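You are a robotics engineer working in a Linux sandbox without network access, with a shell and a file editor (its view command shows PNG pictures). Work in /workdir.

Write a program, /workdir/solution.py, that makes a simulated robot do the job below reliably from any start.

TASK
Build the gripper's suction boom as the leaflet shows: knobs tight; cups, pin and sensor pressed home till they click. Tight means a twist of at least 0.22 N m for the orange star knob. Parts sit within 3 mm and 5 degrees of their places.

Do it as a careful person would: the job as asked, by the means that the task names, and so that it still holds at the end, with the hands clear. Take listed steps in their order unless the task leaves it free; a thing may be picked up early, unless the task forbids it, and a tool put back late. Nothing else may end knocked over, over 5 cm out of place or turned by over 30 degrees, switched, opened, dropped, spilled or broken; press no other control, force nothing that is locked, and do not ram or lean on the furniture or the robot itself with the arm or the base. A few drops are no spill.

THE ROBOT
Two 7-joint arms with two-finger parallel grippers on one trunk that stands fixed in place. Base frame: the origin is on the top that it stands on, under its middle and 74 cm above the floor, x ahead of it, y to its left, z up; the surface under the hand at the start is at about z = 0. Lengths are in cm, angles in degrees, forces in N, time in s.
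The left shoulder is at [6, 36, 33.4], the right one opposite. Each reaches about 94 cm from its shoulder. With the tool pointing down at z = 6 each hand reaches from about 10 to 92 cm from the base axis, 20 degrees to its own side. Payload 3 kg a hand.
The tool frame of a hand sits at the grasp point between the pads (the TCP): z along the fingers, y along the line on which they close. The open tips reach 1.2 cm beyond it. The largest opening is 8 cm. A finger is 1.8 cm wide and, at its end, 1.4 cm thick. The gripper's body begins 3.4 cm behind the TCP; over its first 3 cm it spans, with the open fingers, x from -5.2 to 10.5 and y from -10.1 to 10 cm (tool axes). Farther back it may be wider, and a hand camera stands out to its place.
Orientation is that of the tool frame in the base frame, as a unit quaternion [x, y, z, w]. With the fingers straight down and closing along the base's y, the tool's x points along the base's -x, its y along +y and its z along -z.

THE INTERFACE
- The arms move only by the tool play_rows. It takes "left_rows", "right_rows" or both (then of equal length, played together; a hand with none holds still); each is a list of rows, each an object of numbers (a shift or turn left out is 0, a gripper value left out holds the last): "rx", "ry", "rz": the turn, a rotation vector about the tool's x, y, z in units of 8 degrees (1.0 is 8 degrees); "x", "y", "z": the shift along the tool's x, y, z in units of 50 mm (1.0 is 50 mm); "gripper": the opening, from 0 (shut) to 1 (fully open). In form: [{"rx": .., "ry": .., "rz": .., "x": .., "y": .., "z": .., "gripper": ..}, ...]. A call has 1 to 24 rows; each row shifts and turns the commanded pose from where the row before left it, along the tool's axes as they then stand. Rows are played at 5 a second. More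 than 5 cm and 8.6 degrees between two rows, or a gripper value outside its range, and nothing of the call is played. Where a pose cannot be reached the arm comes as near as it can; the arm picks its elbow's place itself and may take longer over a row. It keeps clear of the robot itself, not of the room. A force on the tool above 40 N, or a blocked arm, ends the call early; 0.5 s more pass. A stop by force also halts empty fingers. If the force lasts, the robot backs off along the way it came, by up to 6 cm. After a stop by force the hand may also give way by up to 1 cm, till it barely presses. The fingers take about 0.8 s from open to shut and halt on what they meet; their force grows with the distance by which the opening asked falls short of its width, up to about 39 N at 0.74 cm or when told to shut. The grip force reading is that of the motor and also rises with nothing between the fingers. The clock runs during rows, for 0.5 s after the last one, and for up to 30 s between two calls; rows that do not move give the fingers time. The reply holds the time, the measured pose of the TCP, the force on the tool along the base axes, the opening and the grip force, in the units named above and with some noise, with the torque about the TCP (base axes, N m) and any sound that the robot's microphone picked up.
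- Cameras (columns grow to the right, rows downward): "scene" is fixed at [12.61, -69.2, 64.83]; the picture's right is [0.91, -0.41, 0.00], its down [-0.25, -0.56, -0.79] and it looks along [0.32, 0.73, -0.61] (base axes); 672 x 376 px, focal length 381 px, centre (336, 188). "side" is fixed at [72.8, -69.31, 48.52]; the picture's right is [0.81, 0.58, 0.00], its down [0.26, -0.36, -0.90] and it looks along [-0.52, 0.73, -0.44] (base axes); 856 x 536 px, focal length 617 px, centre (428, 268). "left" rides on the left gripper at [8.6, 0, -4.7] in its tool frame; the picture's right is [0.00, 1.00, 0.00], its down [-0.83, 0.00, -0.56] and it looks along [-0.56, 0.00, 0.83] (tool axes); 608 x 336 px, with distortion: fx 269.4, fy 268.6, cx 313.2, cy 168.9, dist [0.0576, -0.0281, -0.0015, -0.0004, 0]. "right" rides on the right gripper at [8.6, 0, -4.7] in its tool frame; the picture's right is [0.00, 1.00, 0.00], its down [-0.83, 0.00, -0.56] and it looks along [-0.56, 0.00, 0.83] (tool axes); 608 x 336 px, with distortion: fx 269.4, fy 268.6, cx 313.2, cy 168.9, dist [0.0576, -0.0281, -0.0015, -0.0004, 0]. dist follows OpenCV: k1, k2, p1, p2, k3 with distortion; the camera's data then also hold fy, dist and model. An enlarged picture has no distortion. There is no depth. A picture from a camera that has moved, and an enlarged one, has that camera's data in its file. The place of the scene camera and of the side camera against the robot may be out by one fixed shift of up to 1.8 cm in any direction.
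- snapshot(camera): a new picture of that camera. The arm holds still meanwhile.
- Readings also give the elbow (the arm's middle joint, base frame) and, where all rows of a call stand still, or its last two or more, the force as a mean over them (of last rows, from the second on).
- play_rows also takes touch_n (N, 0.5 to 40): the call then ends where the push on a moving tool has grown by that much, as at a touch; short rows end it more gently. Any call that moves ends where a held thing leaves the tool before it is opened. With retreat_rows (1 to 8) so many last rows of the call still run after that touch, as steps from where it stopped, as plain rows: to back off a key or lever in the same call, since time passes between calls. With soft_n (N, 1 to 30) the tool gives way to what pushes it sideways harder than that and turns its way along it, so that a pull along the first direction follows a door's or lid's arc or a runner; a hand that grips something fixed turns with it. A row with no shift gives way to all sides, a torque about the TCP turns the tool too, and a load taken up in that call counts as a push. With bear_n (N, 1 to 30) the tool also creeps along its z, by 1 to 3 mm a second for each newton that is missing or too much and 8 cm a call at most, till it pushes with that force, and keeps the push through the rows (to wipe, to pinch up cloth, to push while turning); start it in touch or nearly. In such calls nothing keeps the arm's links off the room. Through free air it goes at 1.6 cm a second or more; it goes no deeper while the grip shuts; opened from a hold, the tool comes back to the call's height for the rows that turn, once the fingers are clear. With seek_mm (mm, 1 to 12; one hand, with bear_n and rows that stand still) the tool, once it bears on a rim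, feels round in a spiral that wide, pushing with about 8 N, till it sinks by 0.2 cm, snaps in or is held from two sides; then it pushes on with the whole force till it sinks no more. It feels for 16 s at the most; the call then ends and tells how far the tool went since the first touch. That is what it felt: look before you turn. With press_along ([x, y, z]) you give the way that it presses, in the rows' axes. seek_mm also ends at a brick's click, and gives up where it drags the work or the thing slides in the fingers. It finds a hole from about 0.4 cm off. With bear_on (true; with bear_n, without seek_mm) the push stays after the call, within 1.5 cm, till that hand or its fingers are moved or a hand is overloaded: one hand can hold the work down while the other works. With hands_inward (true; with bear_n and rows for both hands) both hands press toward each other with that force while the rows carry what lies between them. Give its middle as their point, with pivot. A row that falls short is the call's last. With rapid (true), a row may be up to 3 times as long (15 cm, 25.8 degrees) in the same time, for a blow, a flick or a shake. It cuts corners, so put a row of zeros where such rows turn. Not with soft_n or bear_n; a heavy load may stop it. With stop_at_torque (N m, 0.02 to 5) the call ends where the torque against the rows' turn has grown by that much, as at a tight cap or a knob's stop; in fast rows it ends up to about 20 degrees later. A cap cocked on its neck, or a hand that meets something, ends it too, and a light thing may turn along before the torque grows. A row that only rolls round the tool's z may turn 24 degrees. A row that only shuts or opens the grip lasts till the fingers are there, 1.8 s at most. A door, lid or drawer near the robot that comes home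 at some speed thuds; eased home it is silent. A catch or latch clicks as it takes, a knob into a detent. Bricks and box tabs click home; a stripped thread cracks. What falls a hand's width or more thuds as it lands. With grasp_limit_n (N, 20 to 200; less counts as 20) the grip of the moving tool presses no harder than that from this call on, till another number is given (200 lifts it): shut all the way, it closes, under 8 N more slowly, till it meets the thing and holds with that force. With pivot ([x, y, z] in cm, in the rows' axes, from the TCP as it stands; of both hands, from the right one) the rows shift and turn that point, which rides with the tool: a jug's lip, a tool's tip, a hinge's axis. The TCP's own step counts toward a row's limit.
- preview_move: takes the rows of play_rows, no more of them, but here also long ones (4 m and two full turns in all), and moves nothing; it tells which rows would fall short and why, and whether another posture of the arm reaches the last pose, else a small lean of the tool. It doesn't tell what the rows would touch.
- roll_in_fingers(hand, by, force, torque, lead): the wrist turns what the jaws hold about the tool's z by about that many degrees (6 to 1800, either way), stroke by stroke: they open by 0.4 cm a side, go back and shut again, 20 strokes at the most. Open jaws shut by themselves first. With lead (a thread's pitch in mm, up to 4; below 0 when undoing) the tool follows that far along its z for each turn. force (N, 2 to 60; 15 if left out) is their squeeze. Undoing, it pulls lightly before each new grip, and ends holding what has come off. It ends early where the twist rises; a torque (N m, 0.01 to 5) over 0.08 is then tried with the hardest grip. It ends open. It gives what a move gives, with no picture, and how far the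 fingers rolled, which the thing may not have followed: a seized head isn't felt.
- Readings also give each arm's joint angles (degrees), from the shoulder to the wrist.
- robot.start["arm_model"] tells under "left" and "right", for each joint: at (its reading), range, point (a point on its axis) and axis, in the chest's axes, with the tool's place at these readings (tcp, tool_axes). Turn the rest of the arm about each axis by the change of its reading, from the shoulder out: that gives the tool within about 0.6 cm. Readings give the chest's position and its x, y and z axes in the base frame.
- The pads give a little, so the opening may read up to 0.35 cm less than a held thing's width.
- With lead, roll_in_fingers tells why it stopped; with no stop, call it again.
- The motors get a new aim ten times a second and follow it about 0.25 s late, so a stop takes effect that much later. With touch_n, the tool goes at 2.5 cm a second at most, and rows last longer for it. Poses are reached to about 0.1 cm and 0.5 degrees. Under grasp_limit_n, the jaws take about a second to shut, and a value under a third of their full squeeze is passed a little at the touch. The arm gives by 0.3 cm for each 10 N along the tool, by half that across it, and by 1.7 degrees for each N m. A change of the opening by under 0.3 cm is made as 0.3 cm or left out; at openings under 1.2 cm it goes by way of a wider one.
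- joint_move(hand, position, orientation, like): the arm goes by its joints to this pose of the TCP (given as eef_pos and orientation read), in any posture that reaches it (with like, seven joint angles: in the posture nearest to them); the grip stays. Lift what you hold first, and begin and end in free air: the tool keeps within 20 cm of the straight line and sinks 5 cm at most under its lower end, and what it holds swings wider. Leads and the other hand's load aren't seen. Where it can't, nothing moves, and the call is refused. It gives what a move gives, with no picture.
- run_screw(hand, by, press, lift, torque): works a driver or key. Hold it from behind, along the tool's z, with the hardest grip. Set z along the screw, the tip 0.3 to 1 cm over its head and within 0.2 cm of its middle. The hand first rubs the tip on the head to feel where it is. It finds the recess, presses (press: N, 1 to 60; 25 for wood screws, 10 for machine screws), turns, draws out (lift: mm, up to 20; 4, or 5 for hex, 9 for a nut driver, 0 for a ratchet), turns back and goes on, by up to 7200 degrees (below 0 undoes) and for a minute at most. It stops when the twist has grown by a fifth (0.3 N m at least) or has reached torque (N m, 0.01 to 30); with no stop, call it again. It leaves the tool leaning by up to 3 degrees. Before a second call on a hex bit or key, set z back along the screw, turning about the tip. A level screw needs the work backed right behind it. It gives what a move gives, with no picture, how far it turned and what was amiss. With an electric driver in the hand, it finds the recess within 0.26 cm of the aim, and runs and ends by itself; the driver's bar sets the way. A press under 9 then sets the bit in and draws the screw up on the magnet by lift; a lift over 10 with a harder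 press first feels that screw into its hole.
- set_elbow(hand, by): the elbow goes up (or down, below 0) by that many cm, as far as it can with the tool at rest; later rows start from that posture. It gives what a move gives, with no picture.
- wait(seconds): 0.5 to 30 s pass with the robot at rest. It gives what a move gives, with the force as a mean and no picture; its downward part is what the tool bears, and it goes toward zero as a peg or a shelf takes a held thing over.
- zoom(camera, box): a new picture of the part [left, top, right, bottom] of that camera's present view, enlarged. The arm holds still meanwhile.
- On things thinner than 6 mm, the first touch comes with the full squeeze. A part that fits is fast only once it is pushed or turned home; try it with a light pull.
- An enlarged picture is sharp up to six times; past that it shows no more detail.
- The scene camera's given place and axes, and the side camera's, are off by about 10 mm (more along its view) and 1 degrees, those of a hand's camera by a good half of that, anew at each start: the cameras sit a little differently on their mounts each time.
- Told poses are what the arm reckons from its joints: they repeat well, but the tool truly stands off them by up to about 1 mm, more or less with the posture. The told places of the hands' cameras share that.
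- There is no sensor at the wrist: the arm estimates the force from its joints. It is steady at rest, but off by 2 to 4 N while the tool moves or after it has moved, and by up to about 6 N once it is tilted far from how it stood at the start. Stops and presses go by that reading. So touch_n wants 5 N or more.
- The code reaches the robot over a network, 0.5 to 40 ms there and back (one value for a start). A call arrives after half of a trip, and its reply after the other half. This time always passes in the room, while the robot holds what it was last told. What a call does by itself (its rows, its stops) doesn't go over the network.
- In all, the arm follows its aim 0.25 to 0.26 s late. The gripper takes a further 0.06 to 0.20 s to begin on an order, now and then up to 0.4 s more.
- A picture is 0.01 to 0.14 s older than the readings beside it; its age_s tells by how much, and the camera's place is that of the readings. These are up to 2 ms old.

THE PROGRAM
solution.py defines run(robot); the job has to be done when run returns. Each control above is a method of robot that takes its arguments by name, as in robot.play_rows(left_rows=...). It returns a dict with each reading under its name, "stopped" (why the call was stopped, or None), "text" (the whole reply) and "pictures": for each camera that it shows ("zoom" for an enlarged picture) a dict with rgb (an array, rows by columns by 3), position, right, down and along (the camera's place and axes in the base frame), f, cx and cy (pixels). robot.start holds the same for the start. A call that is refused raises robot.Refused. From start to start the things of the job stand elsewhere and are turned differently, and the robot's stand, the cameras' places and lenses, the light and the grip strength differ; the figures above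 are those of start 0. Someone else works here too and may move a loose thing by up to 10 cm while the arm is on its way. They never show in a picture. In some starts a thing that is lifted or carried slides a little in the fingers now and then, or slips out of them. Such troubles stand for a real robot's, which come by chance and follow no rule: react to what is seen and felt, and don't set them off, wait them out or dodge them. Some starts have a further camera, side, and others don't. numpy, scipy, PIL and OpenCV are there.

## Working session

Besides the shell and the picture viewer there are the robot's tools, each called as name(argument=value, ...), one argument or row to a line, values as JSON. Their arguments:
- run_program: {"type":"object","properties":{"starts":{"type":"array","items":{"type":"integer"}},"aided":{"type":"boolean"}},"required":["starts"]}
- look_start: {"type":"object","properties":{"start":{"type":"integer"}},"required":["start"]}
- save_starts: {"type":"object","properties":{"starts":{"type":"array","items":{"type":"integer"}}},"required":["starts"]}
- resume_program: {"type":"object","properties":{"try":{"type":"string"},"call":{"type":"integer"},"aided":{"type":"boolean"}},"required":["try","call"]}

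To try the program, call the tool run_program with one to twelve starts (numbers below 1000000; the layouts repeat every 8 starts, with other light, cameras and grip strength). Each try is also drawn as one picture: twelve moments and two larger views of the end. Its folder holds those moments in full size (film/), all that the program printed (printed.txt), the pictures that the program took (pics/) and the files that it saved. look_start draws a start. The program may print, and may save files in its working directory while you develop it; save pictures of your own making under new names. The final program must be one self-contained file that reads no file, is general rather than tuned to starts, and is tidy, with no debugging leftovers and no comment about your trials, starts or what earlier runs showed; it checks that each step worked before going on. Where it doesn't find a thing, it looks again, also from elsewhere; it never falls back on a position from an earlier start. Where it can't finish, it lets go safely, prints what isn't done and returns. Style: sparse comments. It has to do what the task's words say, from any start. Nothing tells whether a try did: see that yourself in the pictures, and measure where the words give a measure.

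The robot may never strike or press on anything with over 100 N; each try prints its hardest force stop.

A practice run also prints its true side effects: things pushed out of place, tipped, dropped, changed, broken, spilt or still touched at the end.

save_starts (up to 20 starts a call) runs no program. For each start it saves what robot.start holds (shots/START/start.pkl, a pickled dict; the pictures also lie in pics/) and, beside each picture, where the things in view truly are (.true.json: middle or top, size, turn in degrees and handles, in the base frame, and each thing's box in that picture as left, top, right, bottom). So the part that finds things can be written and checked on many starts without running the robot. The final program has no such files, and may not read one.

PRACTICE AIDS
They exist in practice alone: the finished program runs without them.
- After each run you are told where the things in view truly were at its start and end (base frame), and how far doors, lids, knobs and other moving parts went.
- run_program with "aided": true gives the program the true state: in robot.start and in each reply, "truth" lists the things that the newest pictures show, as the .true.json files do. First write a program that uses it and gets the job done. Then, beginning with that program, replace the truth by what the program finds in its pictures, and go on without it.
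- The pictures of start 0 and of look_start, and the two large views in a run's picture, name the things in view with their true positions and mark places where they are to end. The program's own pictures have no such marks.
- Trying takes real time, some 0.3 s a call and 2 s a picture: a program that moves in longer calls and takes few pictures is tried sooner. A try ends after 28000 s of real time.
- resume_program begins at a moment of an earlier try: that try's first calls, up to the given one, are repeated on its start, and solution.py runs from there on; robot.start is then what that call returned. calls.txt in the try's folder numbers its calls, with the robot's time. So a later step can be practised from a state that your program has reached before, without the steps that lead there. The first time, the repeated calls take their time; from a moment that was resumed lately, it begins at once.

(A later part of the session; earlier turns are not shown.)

View /workdir/tmp/v.png

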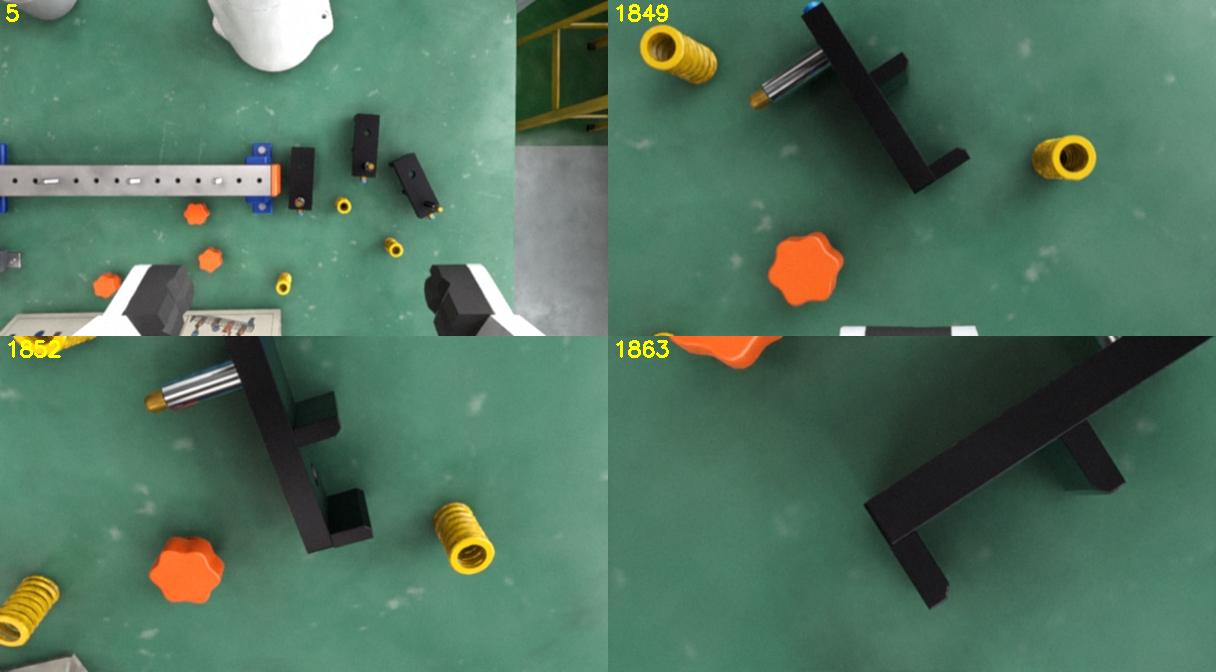

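```bash
cd /workdir && wc -l dev/p*.py && md5sum dev/release_ctx16.py && cp dev/release_ctx16.py solution.py && mkdir -p dev_ctx16 && cp dev/p*.py dev/release_ctx16.py dev_ctx16/ && cat dev/p3_motion.py
```

```text
   348 dev/p1_geom.py
   310 dev/p2_vision.py
   309 dev/p3_motion.py
   342 dev/p4_world.py
   527 dev/p5_plan.py
   783 dev/p6_job.py
  2619 total
9303f6c6f7bcad473ab7fe7ef8cc6456  dev/release_ctx16.py

# ---------------------------------------------------------------- one arm

FULL_OPENING, SHUT = 8.0, 0.3
CAMERA_TILT = 34.0
WRIST, WRIST_OFFSET, UPPER_ARM, FOREARM = 20.7, 8.8, 32.7, 39.3
SHOULDER_BULGE = (0, -4, 0)


def axes_of(data):
    u, _, v = np.linalg.svd(np.c_[data['right'], data['down'], data['along']])
    return u @ v


def between(a, b, step, swing=8.0):
    """Poses on the straight way from a to b, without a."""
    turn = turn_between(a, b)
    count = max(1, math.ceil(gap(a, b) / step - 1e-6), math.ceil(np.linalg.norm(turn) / swing - 1e-6))
    return [pose_of(a[:3, 3] + share * (b[:3, 3] - a[:3, 3]), (a @ twist(np.r_[0, 0, 0, share * turn]))[:3, :3])
            for share in np.arange(1, count + 1) / count]


def through(poses, step, swing=8.0):
    return [pose for a, b in zip(poses, poses[1:]) for pose in between(a, b, step, swing)]


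class Hand:
    def __init__(self, robot, side):
        self.robot, self.side = robot, side
        self.outward = 1 if side == 'left' else -1
        self.reply = robot.start
        self.model = {name: np.array(robot.start['arm_model'][side][name], float)
                      for name in ('at', 'range', 'point', 'axis', 'tcp', 'tool_axes')}
        self.chest = frame(*robot.start['chest position'])
        shoulders = {name: carried(self.chest, robot.start['arm_model'][name]['point'][0]) for name in ('left', 'right')}
        self.shoulder = shoulders.pop(side).tolist()
        self.neighbour = (shoulders.popitem()[1] + SHOULDER_BULGE).tolist()
        self.lens = robot.start['pictures'][side]
        self.told_mount = inverse(self.pose) @ pose_of(self.lens['position'], axes_of(self.lens))
        self.mount = self.told_mount
        self.commanded = self.pose
        self.load = self.origin = self.look = self.held_width = None
        self.sounds, self.bumped, self.elbow_limit = [], False, math.inf

    def reading(self, name):
        return self.reply[f'{self.side}_{name}']

    @property
    def pose(self):
        return pose_of(self.reading('eef_pos'), Rotation.from_quat(self.reading('orientation')).as_matrix())

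    @property
    def opening(self):
        return self.reading('opening')

    @property
    def joints(self):
        return np.array(self.reading('joint angles'), float)

    @property
    def aim(self):
        """The commanded pose; the load moves with it."""
        return self.commanded

    @aim.setter
    def aim(self, pose):
        if self.load:
            self.load.pose = pose @ inverse(self.commanded) @ self.load.pose
        self.commanded = pose

    def rows(self, poses):
        """Rows to the poses, in the steps of 0.01 cm and 0.01 degrees that the robot takes, and the pose where they end."""
        rows, end = [], self.aim
        for pose in poses:
            step = np.r_[carried(inverse(end), pose[:3, 3]), turn_between(end, pose)].round(2)
            rows.append(dict(zip(('x', 'y', 'z', 'rx', 'ry', 'rz'), (step / (5, 5, 5, 8, 8, 8)).tolist())))
            end = end @ twist(step)
        return rows, end

    def play(self, poses, opening=None, rest=1, **options):
        """Plays the poses as rows and tells whether they ran to their end."""
        if self.outward > 0 and gap(self.aim, poses[-1]) > 2 and self.elbow_clear(self.joints, poses, margin=0)[1] < len(poses):
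            log('ELBOW GUARD')
            return False
        poses = through([self.aim, *poses, *[poses[-1]] * rest], 4.8, 8.4)
        for first in range(0, len(poses), 24):
            rows, end = self.rows(poses[first:first + 24])
            if opening is not None and first == 0:
                rows[0]['gripper'] = min(1.0, opening / FULL_OPENING)
            self.reply = self.robot.play_rows(**{self.side + '_rows': rows}, **options)
            self.sounds += self.reply.get('heard', '').replace(',', ' ').split()
            pose = self.pose
            if self.reply['stopped'] or 'out of reach' in self.reply['text']:
                self.aim = pose
                return False
            self.aim = end
        return True

    def go(self, poses, step=3.0, **options):
        """Moves through free air, by feel after a bump, and backs off where it cannot go on."""
        way = [self.aim, *through([self.aim, *poses], step)]
        if self.play(way[1:], **options, **({'touch_n': 15} if self.bumped else {})):
            error = np.r_[carried(inverse(self.aim), self.pose[:3, 3]), turn_between(self.aim, self.pose)]
            self.aim, self.bumped = self.aim @ twist(0.3 * error), False
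            return
        why = self.reply['stopped']
        if 'left the tool' not in (why or ''):
            reached = np.argmin([gap(pose, self.aim) + np.linalg.norm(turn_between(pose, self.aim)) / 3 for pose in way])
            back = [self.aim, *way[max(0, reached - (3 if why else 8)):max(1, reached)][::-1]]
            self.bumped = bool(why)
            self.play(through(back, 0.3 if why else step), **({'touch_n': 12} if why else {}))
        raise Trouble(f'the {self.side} hand was stopped: {why}') if why else OutOfReach(f'the {self.side} hand fell short')

    def feel(self, pose, step, force=6.0):
        """Moves toward the pose and tells whether the hand met something."""
        return not self.play(between(self.aim, pose, step), rest=0, touch_n=force)

    def grip(self, opening, **options):
        self.play([self.aim], opening, rest=2, **options)

    def holds(self):
        return bool(self.load) and self.opening > max(SHUT, self.held_width - SQUASH.get(self.load.kind, 0) - 0.9)

    def linkage(self, joints):
        """The tool's pose at these joint angles, a point on each joint's axis, and how each joint moves the tool."""
        model, pose, points, axes = self.model, self.chest, [], []
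        turns = Rotation.from_rotvec(model['axis'] * (joints - model['at'])[:, None], degrees=True).as_matrix()
        for point, axis, turn in zip(model['point'], model['axis'], turns):
            points.append(carried(pose, point))
            axes.append(pose[:3, :3] @ axis)
            pose = pose @ pose_of(point - turn @ point, turn)
        tool = pose @ pose_of(model['tcp'], model['tool_axes'].T)
        return tool, np.array(points), np.c_[np.cross(axes, tool[:3, 3] - points) / 100, axes].T

    def posture(self, joints, pose):
        """The joint angles that the arm comes to on going to the pose, which it does by the least turns."""
        low, high = self.model['range'].T
        for _ in range(3):
            tool, _, effect = self.linkage(joints)
            error = np.r_[(pose - tool)[:3, 3] / 100, tool[:3, :3] @ np.radians(turn_between(tool, pose))]
            for _ in range(2):
                change = np.degrees(effect.T @ np.linalg.solve(effect @ effect.T + 1e-4 * np.eye(6), error))
                effect = effect * np.where(change > 0, joints < high, joints > low)
            joints = np.clip(joints + change, low, high)
        return joints

    def elbow_clear(self, joints, poses, slack=13, margin=2):
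        """For how many of the poses the elbow would stay within slack of the arm's upright plane, and off the fence."""
        limit = max(self.elbow_limit - margin, self.linkage(joints)[1][3, 1] + 0.1)
        strays = []
        for pose in poses:
            joints = self.posture(joints, pose)
            shoulder, elbow, wrist = self.linkage(joints)[1][[0, 3, 4]]
            if elbow[1] > limit:
                break
            across = np.cross(UP, wrist - shoulder)
            strays.append(max(abs((elbow - shoulder) @ across) / np.linalg.norm(across), abs(joints[2]) / 3.2) > slack)
        return [*strays, True].index(True), len(strays)

    def take_posture(self, joints, pose):
        """Moves by the joints, unless the hand may be in touch with something."""
        if self.reply.get('stopped'):
            return
        self.reply = self.robot.joint_move(hand=self.side, position=pose[:3, 3].tolist(), like=joints.tolist(),
                                           orientation=Rotation.from_matrix(pose[:3, :3]).as_quat().tolist())
        if self.reply['stopped']:
            self.aim, self.bumped = self.pose, True
            raise Trouble(f'the {self.side} arm was stopped')
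        self.aim = pose

    def swing_elbow(self, poses):
        """Swings the elbow, with the tool at rest, to where it best stays clear on the way through the poses."""
        start = self.posture(self.joints, self.aim)
        limit, ways = max(self.elbow_limit - 2, self.reading('elbow')[1] + 0.5), [[start]]
        for sign in (-1, 1):
            way, direction = [start], sign * np.linalg.svd(self.linkage(start)[2])[2][-1]
            for _ in range(16):
                idle = np.linalg.svd(self.linkage(way[-1])[2])[2][-1]
                direction = idle * np.sign(idle @ direction)
                joints = self.posture(way[-1] + 12 * direction, self.aim)
                tool, points, _ = self.linkage(joints)
                if gap(tool, self.aim) > 0.05 or points[3, 1] > limit or abs(joints[2]) > max(50, abs(start[2])):
                    break
                way = [*way, joints]
                ways.append(way)
        way = max(ways, key=lambda way: sum(self.elbow_clear(way[-1], poses)) - abs(way[-1][2]) / 8 - len(way) / 4)
        with suppress(self.robot.Refused):
            for joints in way[1:]:
                self.take_posture(joints, self.aim)
        log('SWING', len(way) - 1, start.round(), way[-1].round())

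    def journey(self, poses, opening):
        """Moves through the poses, and swings the elbow back on the way where it would stray."""
        poses = through([self.aim, *poses], 3.0 if self.load else 4.0)
        while poses:
            if self.elbow_clear(self.joints, poses)[0] < len(poses):
                self.swing_elbow(poses)
            straight, safe = self.elbow_clear(self.joints, poses)
            count = straight or min(safe, 3)
            if not count:
                raise OutOfReach(f'the {self.side} elbow has no room')
            self.go(poses[:count], 4.5, opening=opening, rest=2)
            poses = poses[count:]

    def reaches(self, poses):
        picks = np.unique(np.linspace(0, len(poses) - 1, 24).round().astype(int))
        try:
            reply = self.robot.preview_move(**{self.side + '_rows': self.rows([poses[k] for k in picks])[0]})
        except self.robot.Refused:
            return False
        return 'fall short' not in reply['text']

    def bearing(self, pose):
        """The pose's heading from the shoulder, and the tool's roll against that heading."""
        (xx, yx, _, x), (xy, yy, _, y) = pose[:2].tolist()
        heading = math.degrees(math.atan2(y - self.shoulder[1], x - self.shoulder[0]))
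        middle = -45 * self.outward
        return heading, middle + wrap(math.degrees(math.atan2(-xy - yx, yy - xx)) - heading - middle)

    def polar(self, pose):
        """Radius, heading and height about the shoulder, and the tool's roll and lean against that heading."""
        heading, roll = self.bearing(pose)
        up = frame(yaw=-heading)[:3, :3] @ -pose[:3, 2]
        swing = np.array([-up[1], up[0]]) * math.degrees(math.acos(np.clip(up[2], -1, 1))) / (math.hypot(*up[:2]) + 1e-12)
        return np.array([math.dist(pose[:2, 3], self.shoulder[:2]), heading, pose[2, 3], roll, *swing])

    def from_polar(self, radius, heading, z, roll=0.0, swing_x=0.0, swing_y=0.0):
        return frame(*self.shoulder[:2], z, heading) @ twist([radius, 0, 0, swing_x, swing_y, 0]) @ frame(yaw=roll) @ DOWN

    def arc(self, a, b):
        """Poses from a to b that keep off the shoulder and inside the range of the last joint."""
        start, end = self.polar(a), self.polar(b)
        change = np.abs(end - start)
        count = math.ceil(max(gap(a, b) / 5, (change[1] + change[3] + change[4:].sum()) / 15, 1))
        return [self.from_polar(*(start + (end - start) * k / count)) for k in range(1, count)] + [b]

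    def wrist(self, pose):
        (dx, x), (dy, y), (dz, z) = pose[:3, 2:].tolist()
        heading = math.atan2(y - self.shoulder[1], x - self.shoulder[0])
        cos, sin = math.cos(heading), math.sin(heading)
        outward = dx * cos + dy * sin
        offset = WRIST_OFFSET / (math.hypot(dz, outward) + 1e-9)
        return x - WRIST * dx + offset * dz * cos, y - WRIST * dy + offset * dz * sin, z - WRIST * dz - offset * outward

    def forearm(self, wrist):
        """The frame at the wrist whose z points to the elbow, as that stands over the arm."""
        x, y, z = (a - b for a, b in zip(wrist, self.shoulder))
        span = math.hypot(x, y, z)
        bend = math.acos(min(1.0, (FOREARM ** 2 + span ** 2 - UPPER_ARM ** 2) / (2 * FOREARM * span)))
        return frame(*wrist, math.degrees(math.atan2(y, x)), math.degrees(bend - math.asin(z / span)) - 90)

    def room(self, around, poses, opening):
        """The least distance that the hand, its wrist and the forearm have to spare at these poses."""
        least = around.room(poses, opening)
        if least > 0:
            wrists = [self.wrist(pose) for pose in poses if lean(pose) > 20 or math.dist(pose[:3, 3], self.shoulder) > 58]
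            if wrists:
                least = min(least, around.spare(WRIST_HOUSING, [frame(*wrist) for wrist in wrists]) - 0.5)
            if far := [self.forearm(wrist) for wrist in wrists if wrist[0] > 45 and wrist[2] < 36]:
                least = min(least, around.spare(FOREARM_TUBE, far) - 0.5)
        return least

    def room_with_load(self, around, poses, opening):
        least, load = self.room(around, poses, opening), self.load
        return min(least, around.spare(load.pieces, np.array(poses) @ inverse(self.aim) @ load.pose)) if load else least

    def strain(self, pose):
        """How awkward the pose is for the arm; infinite where it is out of the question."""
        heading, roll = self.bearing(pose)
        wrist = self.wrist(pose)
        span = math.dist(wrist, self.shoulder)
        roll = abs(roll + 45 * self.outward)
        apart = math.dist(wrist, self.neighbour)
        if not 21.5 < span < 71 or roll > 160 or abs(heading) > 110 or apart < 18.5:
            return math.inf
        if self.outward > 0 and wrist[1] + FOREARM * self.forearm(wrist)[1, 2] > self.elbow_limit - 2:
            return math.inf
        return (max(0, 24 - span) * 0.5 + max(0, span - 58) * 0.15 + max(0, roll - 115) * 0.06 + roll * 0.002
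                + max(0, -heading * self.outward - 70) * 0.1 + max(0, 23 - apart) * 0.8 + max(0, 15 - wrist[2]) * 0.5)

    def eased(self, pose):
        """The pose, taken farther from the shoulder where it would fold the arm up."""
        place = self.polar(pose)
        while place[0] < 40 and self.strain(self.from_polar(*place)) > 1.2:
            place[0] += 2
        return self.from_polar(*place)

    def picture(self, things=None, border=1.0):
        """A picture of the things, enlarged, or of the whole view."""
        size = np.array(self.lens['rgb'].shape[1::-1], float)
        middle, half = size / 2, size / 2
        if things:
            local = carried(inverse(self.pose @ self.mount), np.vstack([thing.points(1.0) for thing in things]))
            depth = np.maximum(local[:, 2:], 3.0)
            pixels = local[:, :2] / depth * self.lens['f'] + (self.lens['cx'], self.lens['cy'])
            pad = border * self.lens['f'] / np.median(depth)
            low, high = np.clip([pixels.min(0) - pad, pixels.max(0) + pad], 0, size)
            half = size / 2 * np.clip(((high - low) / size).max(), 0.2, 1)
            middle = np.clip((low + high) / 2, half, size - half)
        reply = self.robot.zoom(camera=self.side, box=np.r_[middle - half, middle + half].round().astype(int).tolist())
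        data = reply['pictures']['zoom']
        tool = pose_of(self.reading('eef_pos'), axes_of(data) @ self.told_mount[:3, :3].T)
        return Picture(data, self, tool, self.opening)

    def viewing(self, point, span, yaw, tilt=-CAMERA_TILT):
        """The tool pose from which the camera looks at the point."""
        pose = frame(yaw=yaw, pitch=-tilt) @ DOWN
        return shifted(pose, *(np.asarray(point) - carried(pose @ self.mount, (0, 0, span))))
```

```bash
cd /workdir && cat dev/p6_job.py | head -420
```

```text
# ---------------------------------------------------------------- the job

# Height above its seat at which a part is clear of what takes it, and at which it is due to stop.
ENTRY = {'arm': (2.0, 0.0), 'block': (2.0, 0.0), 'knob': (0.8, 0.65), 'spring': (4.3, 0.0), 'cup': (0.9, 0.1),
         'sensor': (1.1, 0.1), 'pin': (1.1, 0.1)}
# A knob goes down by FEED for each degree, and has about THREAD degrees to go.
FEED, THREAD, FIRST_TURN = 0.125 / 360, 1900, 24
SURVEY = ((28, 42, -34), (42, 42, -25), (44, 8, -20), (28, 8, -34))
# Views of the boom for the calibration: distance, turn of the hand against its heading, and its tilt.
SIGHTS = ((30, 0, -34), (18, 0, -34), (22, 0, -5), (20, -60, -20), (26, -110, -34), (18, -150, -15), (20, 70, -25))
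# The leaflet's steps: a part, its stud counted from the orange end, and its place on the boom or on that stud's saddle.
Step = namedtuple('Step', 'kind stud place')
STEPS = [*(Step('arm', n, (0, STUDS[n - 1], 5.2, 180 * (n == 3))) for n in (1, 3, 4)), Step('block', 2, (0, STUDS[1], 5.2)),
         *(Step('knob', n, (0, 0, 3)) for n in (1, 2, 3, 4)), *(Step('spring', n, (5, 0, 3)) for n in (1, 3, 4)),
         *(Step('cup', n, (5, 0, 6.4)) for n in (1, 3, 4)), Step('sensor', 2, (5, 0, 1.9)), Step('pin', 2, (-5, 0, 1.9))]
SADDLES = {step.stud: step for step in STEPS[:4]}


class Job:
    def __init__(self, robot):
        self.hands = [Hand(robot, 'left'), Hand(robot, 'right')]
        self.world, self.refused = World(self.hands), robot.Refused
        self.busy = list(self.hands)
        self.steps, self.mounted, self.measured = list(STEPS), {}, None
        self.failed, self.doubts, self.long_shots, self.blanks, self.remarks = [], [], [], [], []
        self.tidied, self.unfound = Counter(), 0

    # moving about

    def travel(self, hand, goal, opening=None):
        self.clear_for(hand)
        self.move(hand, goal, opening)

    def move(self, hand, goal, opening=None):
        around = self.world.around()
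        for _ in range(4):
            if hand.bumped:
                hand.feel(way_out(hand, around), 0.5, 15)
            if not hand.elbow_clear(hand.joints, [hand.aim], 10)[0]:
                hand.swing_elbow([])
            if poses := route(hand, goal, around, max(opening or 0, hand.opening)):
                with suppress(OutOfReach):
                    return hand.journey(poses, opening)
                hand.swing_elbow([])
            elif posture := easier_posture(hand, around):
                log('LOOSEN', hand.joints, posture[0])
                with suppress(self.refused):
                    hand.take_posture(*posture)
            else:
                break
        raise Trouble(f'no free way for the {hand.side} hand')

    def clear_for(self, hand):
        for other in self.busy:
            if other is not hand:
                self.park(other)
        self.busy = [hand]

    def park(self, hand):
        self.move(hand, hand.from_polar(30, 0, 62))

    def look_at(self, hands, point, fault, spans=(21, 27, 34)):
        """Aims one of the hands' cameras at the point and gives that hand; fault(hand, pose, sight line) rates a view."""
        options = []
        for hand, span, tilt, yaw in product(hands, spans, (-48, -34, -20, -5, 10, 22), range(0, 360, 15)):
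            pose = hand.viewing(point, span, yaw, tilt)
            cost = hand.strain(pose) + (span - spans[0]) / 6 + 0.7 * (hand not in self.busy)
            if cost < math.inf:
                line = frame(yaw=yaw, pitch=-tilt - CAMERA_TILT)[:3, 2]
                options.append((cost + fault(hand, pose, tuple(line)), hand, pose))
        tries, around = Counter(), self.world.around()
        for _, hand, pose in sorted(options, key=lambda option: option[0]):
            if tries[hand] < 8 and hand.room(around, [pose], hand.opening) > 1.2:
                tries[hand] += 1
                with suppress(Trouble):
                    self.travel(hand, pose)
                    return hand
        raise Trouble('no hand finds a place to look from')

    def look_down(self, hand, point, near=None, hidden=None):
        """Brings the camera over the point, with the hand turned much as in the pose near."""
        roll = hand.polar(hand.aim if near is None else near)[3]
        self.look_at([hand], point, lambda _, pose, line: (
            angle(line, UP) / 10 + abs(hand.polar(pose)[3] - roll) / 100 + (8 * hidden(line) if hidden else 0)))

    def hiding(self, thing):
        """A function that tells what share of the thing is hidden along a sight line."""
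        points, others = thing.points(1.0)[::3], self.world.things(thing)
        rays = np.arange(0.5, 14, 0.5)[:, None]
        return lru_cache(None)(lambda line: (distance(others, points[:, None] + rays * line, 0.0).min(1) < -0.1).mean())

    # finding things

    def overview(self, shift=0.0):
        pictures = []
        for hand in self.hands:
            for x, y, tilt in SURVEY:
                view = hand.viewing((x + shift, (y + 2 * shift) * hand.outward, 0), 44, 5 * shift, tilt)
                self.travel(hand, hand.eased(view), FULL_OPENING)
                pictures.append(hand.picture())
        return pictures

    def calibrate(self, hand, pictures):
        """Calibrates the hand's camera on the boom, and tells whether that worked."""
        boom = self.world.boom
        pictures = [picture for picture in pictures if picture.hand is hand]
        middle = carried(boom.pose, (0, 0, 7))
        heading = hand.polar(frame(*middle) @ DOWN)[1]
        for span, turn, tilt in SIGHTS:
            try:
                self.travel(hand, hand.eased(hand.viewing(middle, span, heading + turn * hand.outward, tilt)))
            except Trouble:
                continue
            pictures.append(hand.picture([Thing('boom', boom.pose, (box(-2, 2, -9, 9, 7, 7),))]))
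        matched = calibrate(hand, pictures, boom)
        log('CAL', hand.side, matched, (inverse(hand.told_mount) @ hand.mount)[:3, 3], turn_between(hand.told_mount, hand.mount), xyy(boom.pose))
        if matched < 25:
            hand.mount = hand.told_mount
        return matched >= 25

    def survey(self):
        world, pictures = self.world, []
        for shift in (0, -4, 4):
            pictures += self.overview(shift)
            world.find_boom(pictures)
            if world.boom and not world.leaflet:
                world.find_leaflet(pictures)
            if world.boom and world.leaflet and all(self.calibrate(hand, pictures) for hand in reversed(self.hands)):
                break
        else:
            raise Trouble('the boom or the leaflet could not be made out')
        world.refit_leaflet(pictures)
        world.find_rack(pictures)
        world.find_standing(pictures)
        cups = [cup.at(cup.pose) for cup in world.loose if cup.kind == 'cup']
        world.fixed += [Thing('strip', shifted(cup.pose, z=-0.8)) for cup in cups]
        world.homes += cups

    def glance(self, hand, point):
        self.look_at([hand], point, lambda _, pose, line: angle(line, UP) / 10, (34, 28, 42))
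        return [hand.picture()]

    def side_views(self):
        """Pictures that show what is under the boom, under the parts on it and under the leaflet's ends."""
        views, pictures = [(self.world.boom, (side, v, 1), (side, 0)) for side, v in product((-1, 1), (-15, 0, 15))], []
        for thing, point, outward in views + [(self.world.plate, (10, 19 * side, 1), (0, side)) for side in (1, -1)]:
            wanted = thing.pose[:3, :3] @ (*np.multiply(outward, 0.83), 0.56)
            with suppress(Trouble):
                hand = self.look_at(self.hands, carried(thing.pose, point), lambda _, pose, line: angle(line, wanted) / 4)
                pictures.append(hand.picture())
        return pictures

    def doubt(self, thing):
        """Takes the thing off the lists until it has been identified anew."""
        for things in (self.world.loose, self.world.fitted):
            if thing in things:
                things.remove(thing)
        self.doubts.append(thing)

    def identify(self, lead):
        """Looks at the lead from two directions, and enters the part if it is there."""
        world, hidden, pictures = self.world, self.hiding(lead), []

        def fault(_hand, _pose, line):
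            alike = sum(max(0, 30 - angle(line, -picture.camera[:3, 2])) for picture in pictures)
            return 8 * hidden(line) + angle(line, UP) / 25 + alike / 7

        world.phantoms.append(lead)
        with suppress(Trouble):
            for _ in range(2):
                pictures.append(self.look_at(self.hands, lead.middle(), fault).picture([lead], 2.5))
        world.phantoms.remove(lead)
        if not pictures:
            return
        part, result = world.recognise(lead, pictures)
        check_truth(part, pictures[-1])
        if convincing(part.kind, result) and result.length > 8 and world.has_room(part):
            colour, blanks = COLOURS[part.kind], neighbours(part, self.blanks, 4)
            plain = upright(part) or colour not in DULL or stands_out(part, colour, pictures, world.things())
            if plain and blanks < 2:
                self.enter(part)
            else:
                log('LONG SHOT', plain, blanks)
                self.long_shots.append((blanks - result.edge, part))

    def enter(self, part):
        if part.kind not in self.world.missing() or not self.world.is_new(part):
            return
        step = self.step_at(part)
        slipped_on = step and part.kind in ('arm', 'block', 'spring') and gap(part.pose, self.seat(step)) < 0.4
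        if step in self.mounted or slipped_on:
            self.mounted[step] = part
        (self.world.fitted if step in self.mounted else self.world.loose).append(part)
        log('ENTER', part.kind, part.middle(), step, step in self.mounted)

    def stuck(self):
        """Whether no part for the next step is known."""
        return any(all(thing.kind != step.kind for thing in self.world.loose) for step in self.open_steps()[:1])

    def lacking(self):
        return len(self.world.missing()) > self.unfound or self.stuck()

    def search(self):
        """Looks for the parts that are not accounted for: where they were last, then farther afield."""
        world, hand = self.world, self.busy[-1]
        last = (self.doubts[0].middle() if self.doubts else hand.aim[:3, 3]) * (1, 1, 0)
        with suppress(Trouble):
            self.move(hand, shifted(hand.aim, z=max(0, 24 - hand.aim[2, 3])))
        world.phantoms = [Thing(step.kind, self.seat(step)) for step in self.open_steps()
                          if step.kind in world.missing() and self.host(step)]
        try:
            while self.doubts:
                self.identify(self.doubts.pop())
            for look in (lambda: self.glance(hand, last), self.overview, self.side_views,
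                         lambda: self.overview(-4), lambda: self.overview(4)):
                if self.lacking():
                    with suppress(Trouble):
                        self.follow_up(look())
        finally:
            world.phantoms = []
        for _, part in sorted(self.long_shots, key=lambda shot: shot[0]):
            if self.stuck() and part.kind == self.open_steps()[0].kind:
                self.enter(part)
        self.long_shots = []
        self.unfound = len(world.missing())

    def follow_up(self, pictures):
        world = self.world
        for picture in pictures:
            world.forget_gone(picture)
        if not world.rack:
            world.find_rack(pictures)
        for kind in dict.fromkeys(world.missing()):
            for lead in world.leads(kind, pictures)[:3 + world.missing().count(kind) + 3 * (kind in RODS)]:
                if kind in world.missing() and world.is_new(lead):
                    self.identify(lead)

    def examine(self, hand, thing, near=None):
        """Measures the thing's pose from above."""
        world = self.world
        point = carried(thing.pose, (thing.pieces[0].u, 0, thing.pieces[0].z1)) if upright(thing) else thing.middle()
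        self.look_down(hand, point, near, self.hiding(thing) if thing in world.loose else None)
        if thing in world.loose and world.forget_gone(hand.picture()):
            raise Trouble('something has been moved')
        picture = hand.picture([thing])
        guesses = variants(thing) if thing in world.loose else [[thing.at(thing.pose)]]
        (found,), result = best_fit(guesses, [picture], world.things(thing), on_table(0.4, yaw_spread(thing, 6)))
        log('EXAMINE', thing.kind, xyy(thing.pose), '->', xyy(found.pose), np.round(result[1:], 2))
        check_truth(found, picture)
        astray = thing in world.loose and shifted_match(found, result, [picture], world.things(thing))[0] is not found
        if astray or not convincing(thing.kind, result, 0.75):
            self.doubt(thing)
            raise Trouble(f'the {thing.kind} is not where it was')
        thing.pose = found.pose
        return picture

    def host(self, step):
        """What the step's part goes onto, if that is in its place."""
        if step in SADDLES.values():
            return self.world.boom
        saddle = self.mounted.get(SADDLES[step.stud])
        return saddle if saddle in self.world.fitted else None

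    def seat(self, step):
        return (self.host(step).pose if self.host(step) else self.seat(SADDLES[step.stud])) @ frame(*step.place)

    def step_at(self, part):
        """The open step at whose seat the part stands, if there is one."""
        for step in self.open_steps():
            if step.kind == part.kind and self.host(step) and part.pose[2, 2] > 0.99:
                x, y, z = carried(inverse(self.seat(step)), part.pose[:3, 3])
                turned = step in SADDLES.values() and angle(part.pose[:3, 0], self.seat(step)[:3, 0]) > 8
                if math.hypot(x, y) < 0.6 and abs(z) < 1.5 and not turned:
                    return step
        return None

    def measure(self, hand, step):
        """Measures the step's seat with the hand that is to work there."""
        host = self.host(step)
        if self.measured == (hand, step):
            return
        if host is self.world.boom:
            self.look_down(hand, carried(self.seat(step), (0, 0, 1.8)))
            v = step.place[1]
            picture = hand.picture([Thing('boom', host.pose, (box(-2, 2, v - 6, v + 6, 7, 7),))])
            result = fit([host], [picture], self.world.things(host), on_table(0.1, 0))
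            log('BOOM', xyy(host.pose), result.motion[:3, 3], np.round(result[1:], 2))
            if result.edge > 0.2:
                move([host], result.motion)
        else:
            self.examine(hand, host)
        self.measured = (hand, step)

    # choosing what to do

    def first_reachable(self, offers):
        """The first of the plans that the arm can follow and that is unlike those that failed, or None."""
        def fresh(plan):
            pose = pick_pose(plan.part.pose, plan.grasp)
            return not any(hand is plan.hand and gap(pose, other) < 1 and np.linalg.norm(turn_between(pose, other)) < 20
                           for hand, other in self.failed)

        for plan in islice(filter(fresh, offers), 60):
            hand, grasp = plan.hand, plan.grasp
            self.clear_for(hand)
            pose = pick_pose(plan.part.pose, grasp)
            above = shifted(pose, *plan.way * APPROACH)
            if grasp.use == 'drag':
                way = [*between(plan.part.pose, plan.seat, 3), shifted(plan.seat, z=APPROACH)]
                rest = [place @ held_at(grasp) for place in way]
            else:
                down = place_poses(plan.part.kind, grasp, plan.seat, plan.final)
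                rest = [above, *hand.arc(above, down[0])[::-2][::-1], *down[2:]]
            if hand.reaches([*hand.arc(hand.aim, above)[::-2][::-1], pose, *rest]):
                return plan
        self.failed.clear()
        return None

    def offers(self, parts, seat, detours):
        """Plans for any of the parts, the cheapest first; each detour that was made makes another one dearer."""
        planners = [Planner(self.hands, self.world, part, seat) for part in parts]

        def merged(method):
            return heapq.merge(*(islice(method(planner, self.hands), 40) for planner in planners), key=lambda plan: plan.cost)

        direct = list(merged(Planner.direct))
        easy = [plan for plan in direct if plan.cost < 4.5 + 2 * detours][:20]
        yield from easy
        yield from heapq.merge(direct[len(easy):], merged(Planner.indirect),
                               key=lambda plan: plan.cost + 3 * detours * (plan.grasp.use == 'drag'))

    # handling parts

    def approach(self, plan, replan):
        """Measures the part, plans anew, and brings the open hand close to it."""
        hand, part, world = plan.hand, plan.part, self.world
        above = self.examine(hand, part, pick_pose(part.pose, plan.grasp))
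        plan = self.first_reachable(replan())
        if not plan:
            raise Trouble(f'the {hand.side} hand cannot get at the {part.kind}')
        log('PLAN', part.kind, hand.side, 'mount' if plan.final else 'stage', round(plan.cost, 2), np.array(plan.grasp[:8]), plan.grasp.use, np.array(plan.grasp.hold or plan.grasp.roll), 'lean %.0f %.0f' % (lean(pick_pose(part.pose, plan.grasp)), lean(plan.seat @ held_at(plan.grasp))), plan.way, xyy(plan.seat))
        self.failed.append((hand, pick_pose(part.pose, plan.grasp)))
        self.travel(hand, shifted(pick_pose(part.pose, plan.grasp), *plan.way * APPROACH), wide(part.kind, plan.grasp, True))
        close = hand.picture([part])
        last = fit([part], [close], world.things(part), on_table(0.15, yaw_spread(part, 2)))
        log('LAST', last.motion[:2, 3] + (last.motion[:2, :2] - np.eye(2)) @ part.pose[:2, 3], np.round(last[1:], 2))
        check_truth(part.at(last.motion @ part.pose), close)
        if last.length > 3 and faint(last.edge, last.colour):
            self.doubt(part)
            raise Trouble(f'the {part.kind} has been moved')
        move([part], fit([part], [above, close], world.things(part), on_table(0.1, yaw_spread(part, 1))).motion)
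        hand.go([shifted(pick_pose(part.pose, plan.grasp), *plan.way * APPROACH)], rest=0)
        return plan

    def drag(self, plan):
        hand, part, tips = plan.hand, plan.part, held_at(plan.grasp)
        if not hand.feel(shifted(part.pose @ tips, z=0.25), 0.4, 8):
            hand.play([hand.aim] * 10, rest=0, bear_n=9, bear_on=True)
            hand.aim = part.pose @ tips
            hand.play(between(hand.aim, plan.seat @ tips, 0.15), bear_n=9, bear_on=True)
            hand.aim = hand.pose
            part.pose = shifted(part.pose, *(hand.aim - part.pose @ tips)[:2, 3])
        hand.go([shifted(hand.aim, z=APPROACH)], step=1.0)
        self.examine(hand, part)

    def take(self, plan):
        """Grips the part and lifts it, unless it is a knob that hangs on its thread."""
        hand, part, grasp = plan.hand, plan.part, plan.grasp
        start = hand.aim
        blocked = hand.feel(pick_pose(part.pose, grasp), 0.5, 8)
        if not blocked:
            hand.play([hand.aim], rest=1)
            hand.grip(0, grasp_limit_n=200)
        amiss = not -SQUASH.get(part.kind, 0) - 0.4 < hand.opening - grasp.width < 0.4
        if blocked or hand.opening < 0.6 or amiss and (plan.final or not grasp.hold):
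            self.doubt(part)
            self.blanks += [part] * (hand.opening < 0.6)
            hand.grip(wide(part.kind, grasp, True))
            hand.go([start], step=1.0)
            raise Trouble(f'the {part.kind} was not gripped')
        self.world.loose.remove(part)
        part.pose = swung(part.pose, grasp)
        hand.load, hand.held_width, hand.origin = part, hand.opening, plan._replace(seat=part.pose)
        if plan.way[2] < 0.5:
            hand.origin = plan._replace(seat=shifted(part.pose, *plan.way[:2] * APPROACH), way=UP)
        self.note_hold(plan)
        if not (on_stud(part, plan.seat) and self.start_thread(plan)):
            hand.go([shifted(hand.aim, *plan.way * 1.5)], step=0.3, rest=0)
            hand.go([shifted(hand.aim, *plan.way * (APPROACH - 1.5))], step=1.5)

    def note_hold(self, plan):
        """Measures the gripped part before it is lifted, and notes how it looks in the fingers."""
        hand, part, grasp = plan.hand, plan.part, plan.grasp
        picture = hand.picture([part], 1.5)
        pivot = levelled(picture.tool)
        spread = (0.3 if grasp.skew else 0.05, 0.08, 0, 0, 0, yaw_spread(part, 1.5) * (part.kind not in RODS))
        result = fit([part], [picture], self.world.things(), spread, pivot)
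        motion = result.motion if result.edge > 0.15 else frame()
        check_truth(part, picture)
        log('NOTE', part.kind, carried(result.motion, part.middle()) - part.middle(), np.round(result[1:], 2))
        part.pieces = SHAPES[part.kind]
        hand.look = marked(part.moved(motion), picture).moved(inverse(picture.tool))
        # Along the pads the view from above is better than this slanted one.
        doubtful = 0 if grasp.skew or grasp.hold else np.clip((inverse(pivot) @ motion @ pivot)[0, 3], -0.15, 0.15)
        check_truth(part.at(shifted(motion @ part.pose, *-doubtful * pivot[:3, 0])), picture)
        part.pose = hand.aim @ inverse(picture.tool) @ shifted(motion @ part.pose, *-doubtful * pivot[:3, 0])

    def check_hold(self, plan):
        """Tells whether the part has slid in the fingers, and notes how far."""
        hand, part = plan.hand, plan.part
        if not hand.holds():
            raise Trouble(f'the {part.kind} has slipped out of the fingers')
        before = part.pose
        picture = hand.picture([part.moved(hand.pose @ inverse(hand.aim))], 1.5)
        seen, pivot = hand.look.moved(picture.tool), levelled(picture.tool)
        spreads = [(0.2 * k, 0.03, 0.25 * k, 0.3 * k, 3 * k, 2 * k * (part.kind == 'arm')) for k in (0.15, 1, 2, 4)]
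        still, *slides = (fit([seen], [picture], [], spread, pivot, 14) for spread in spreads)
        slid = max(slides, key=lambda slide: slide.edge)
        log('HOLD', part.kind, np.round(still[1:], 2), (inverse(pivot) @ slid.motion @ pivot)[:3, 3], turn_between(np.eye(4), inverse(pivot) @ slid.motion @ pivot), np.round(slid[1:], 2))
```

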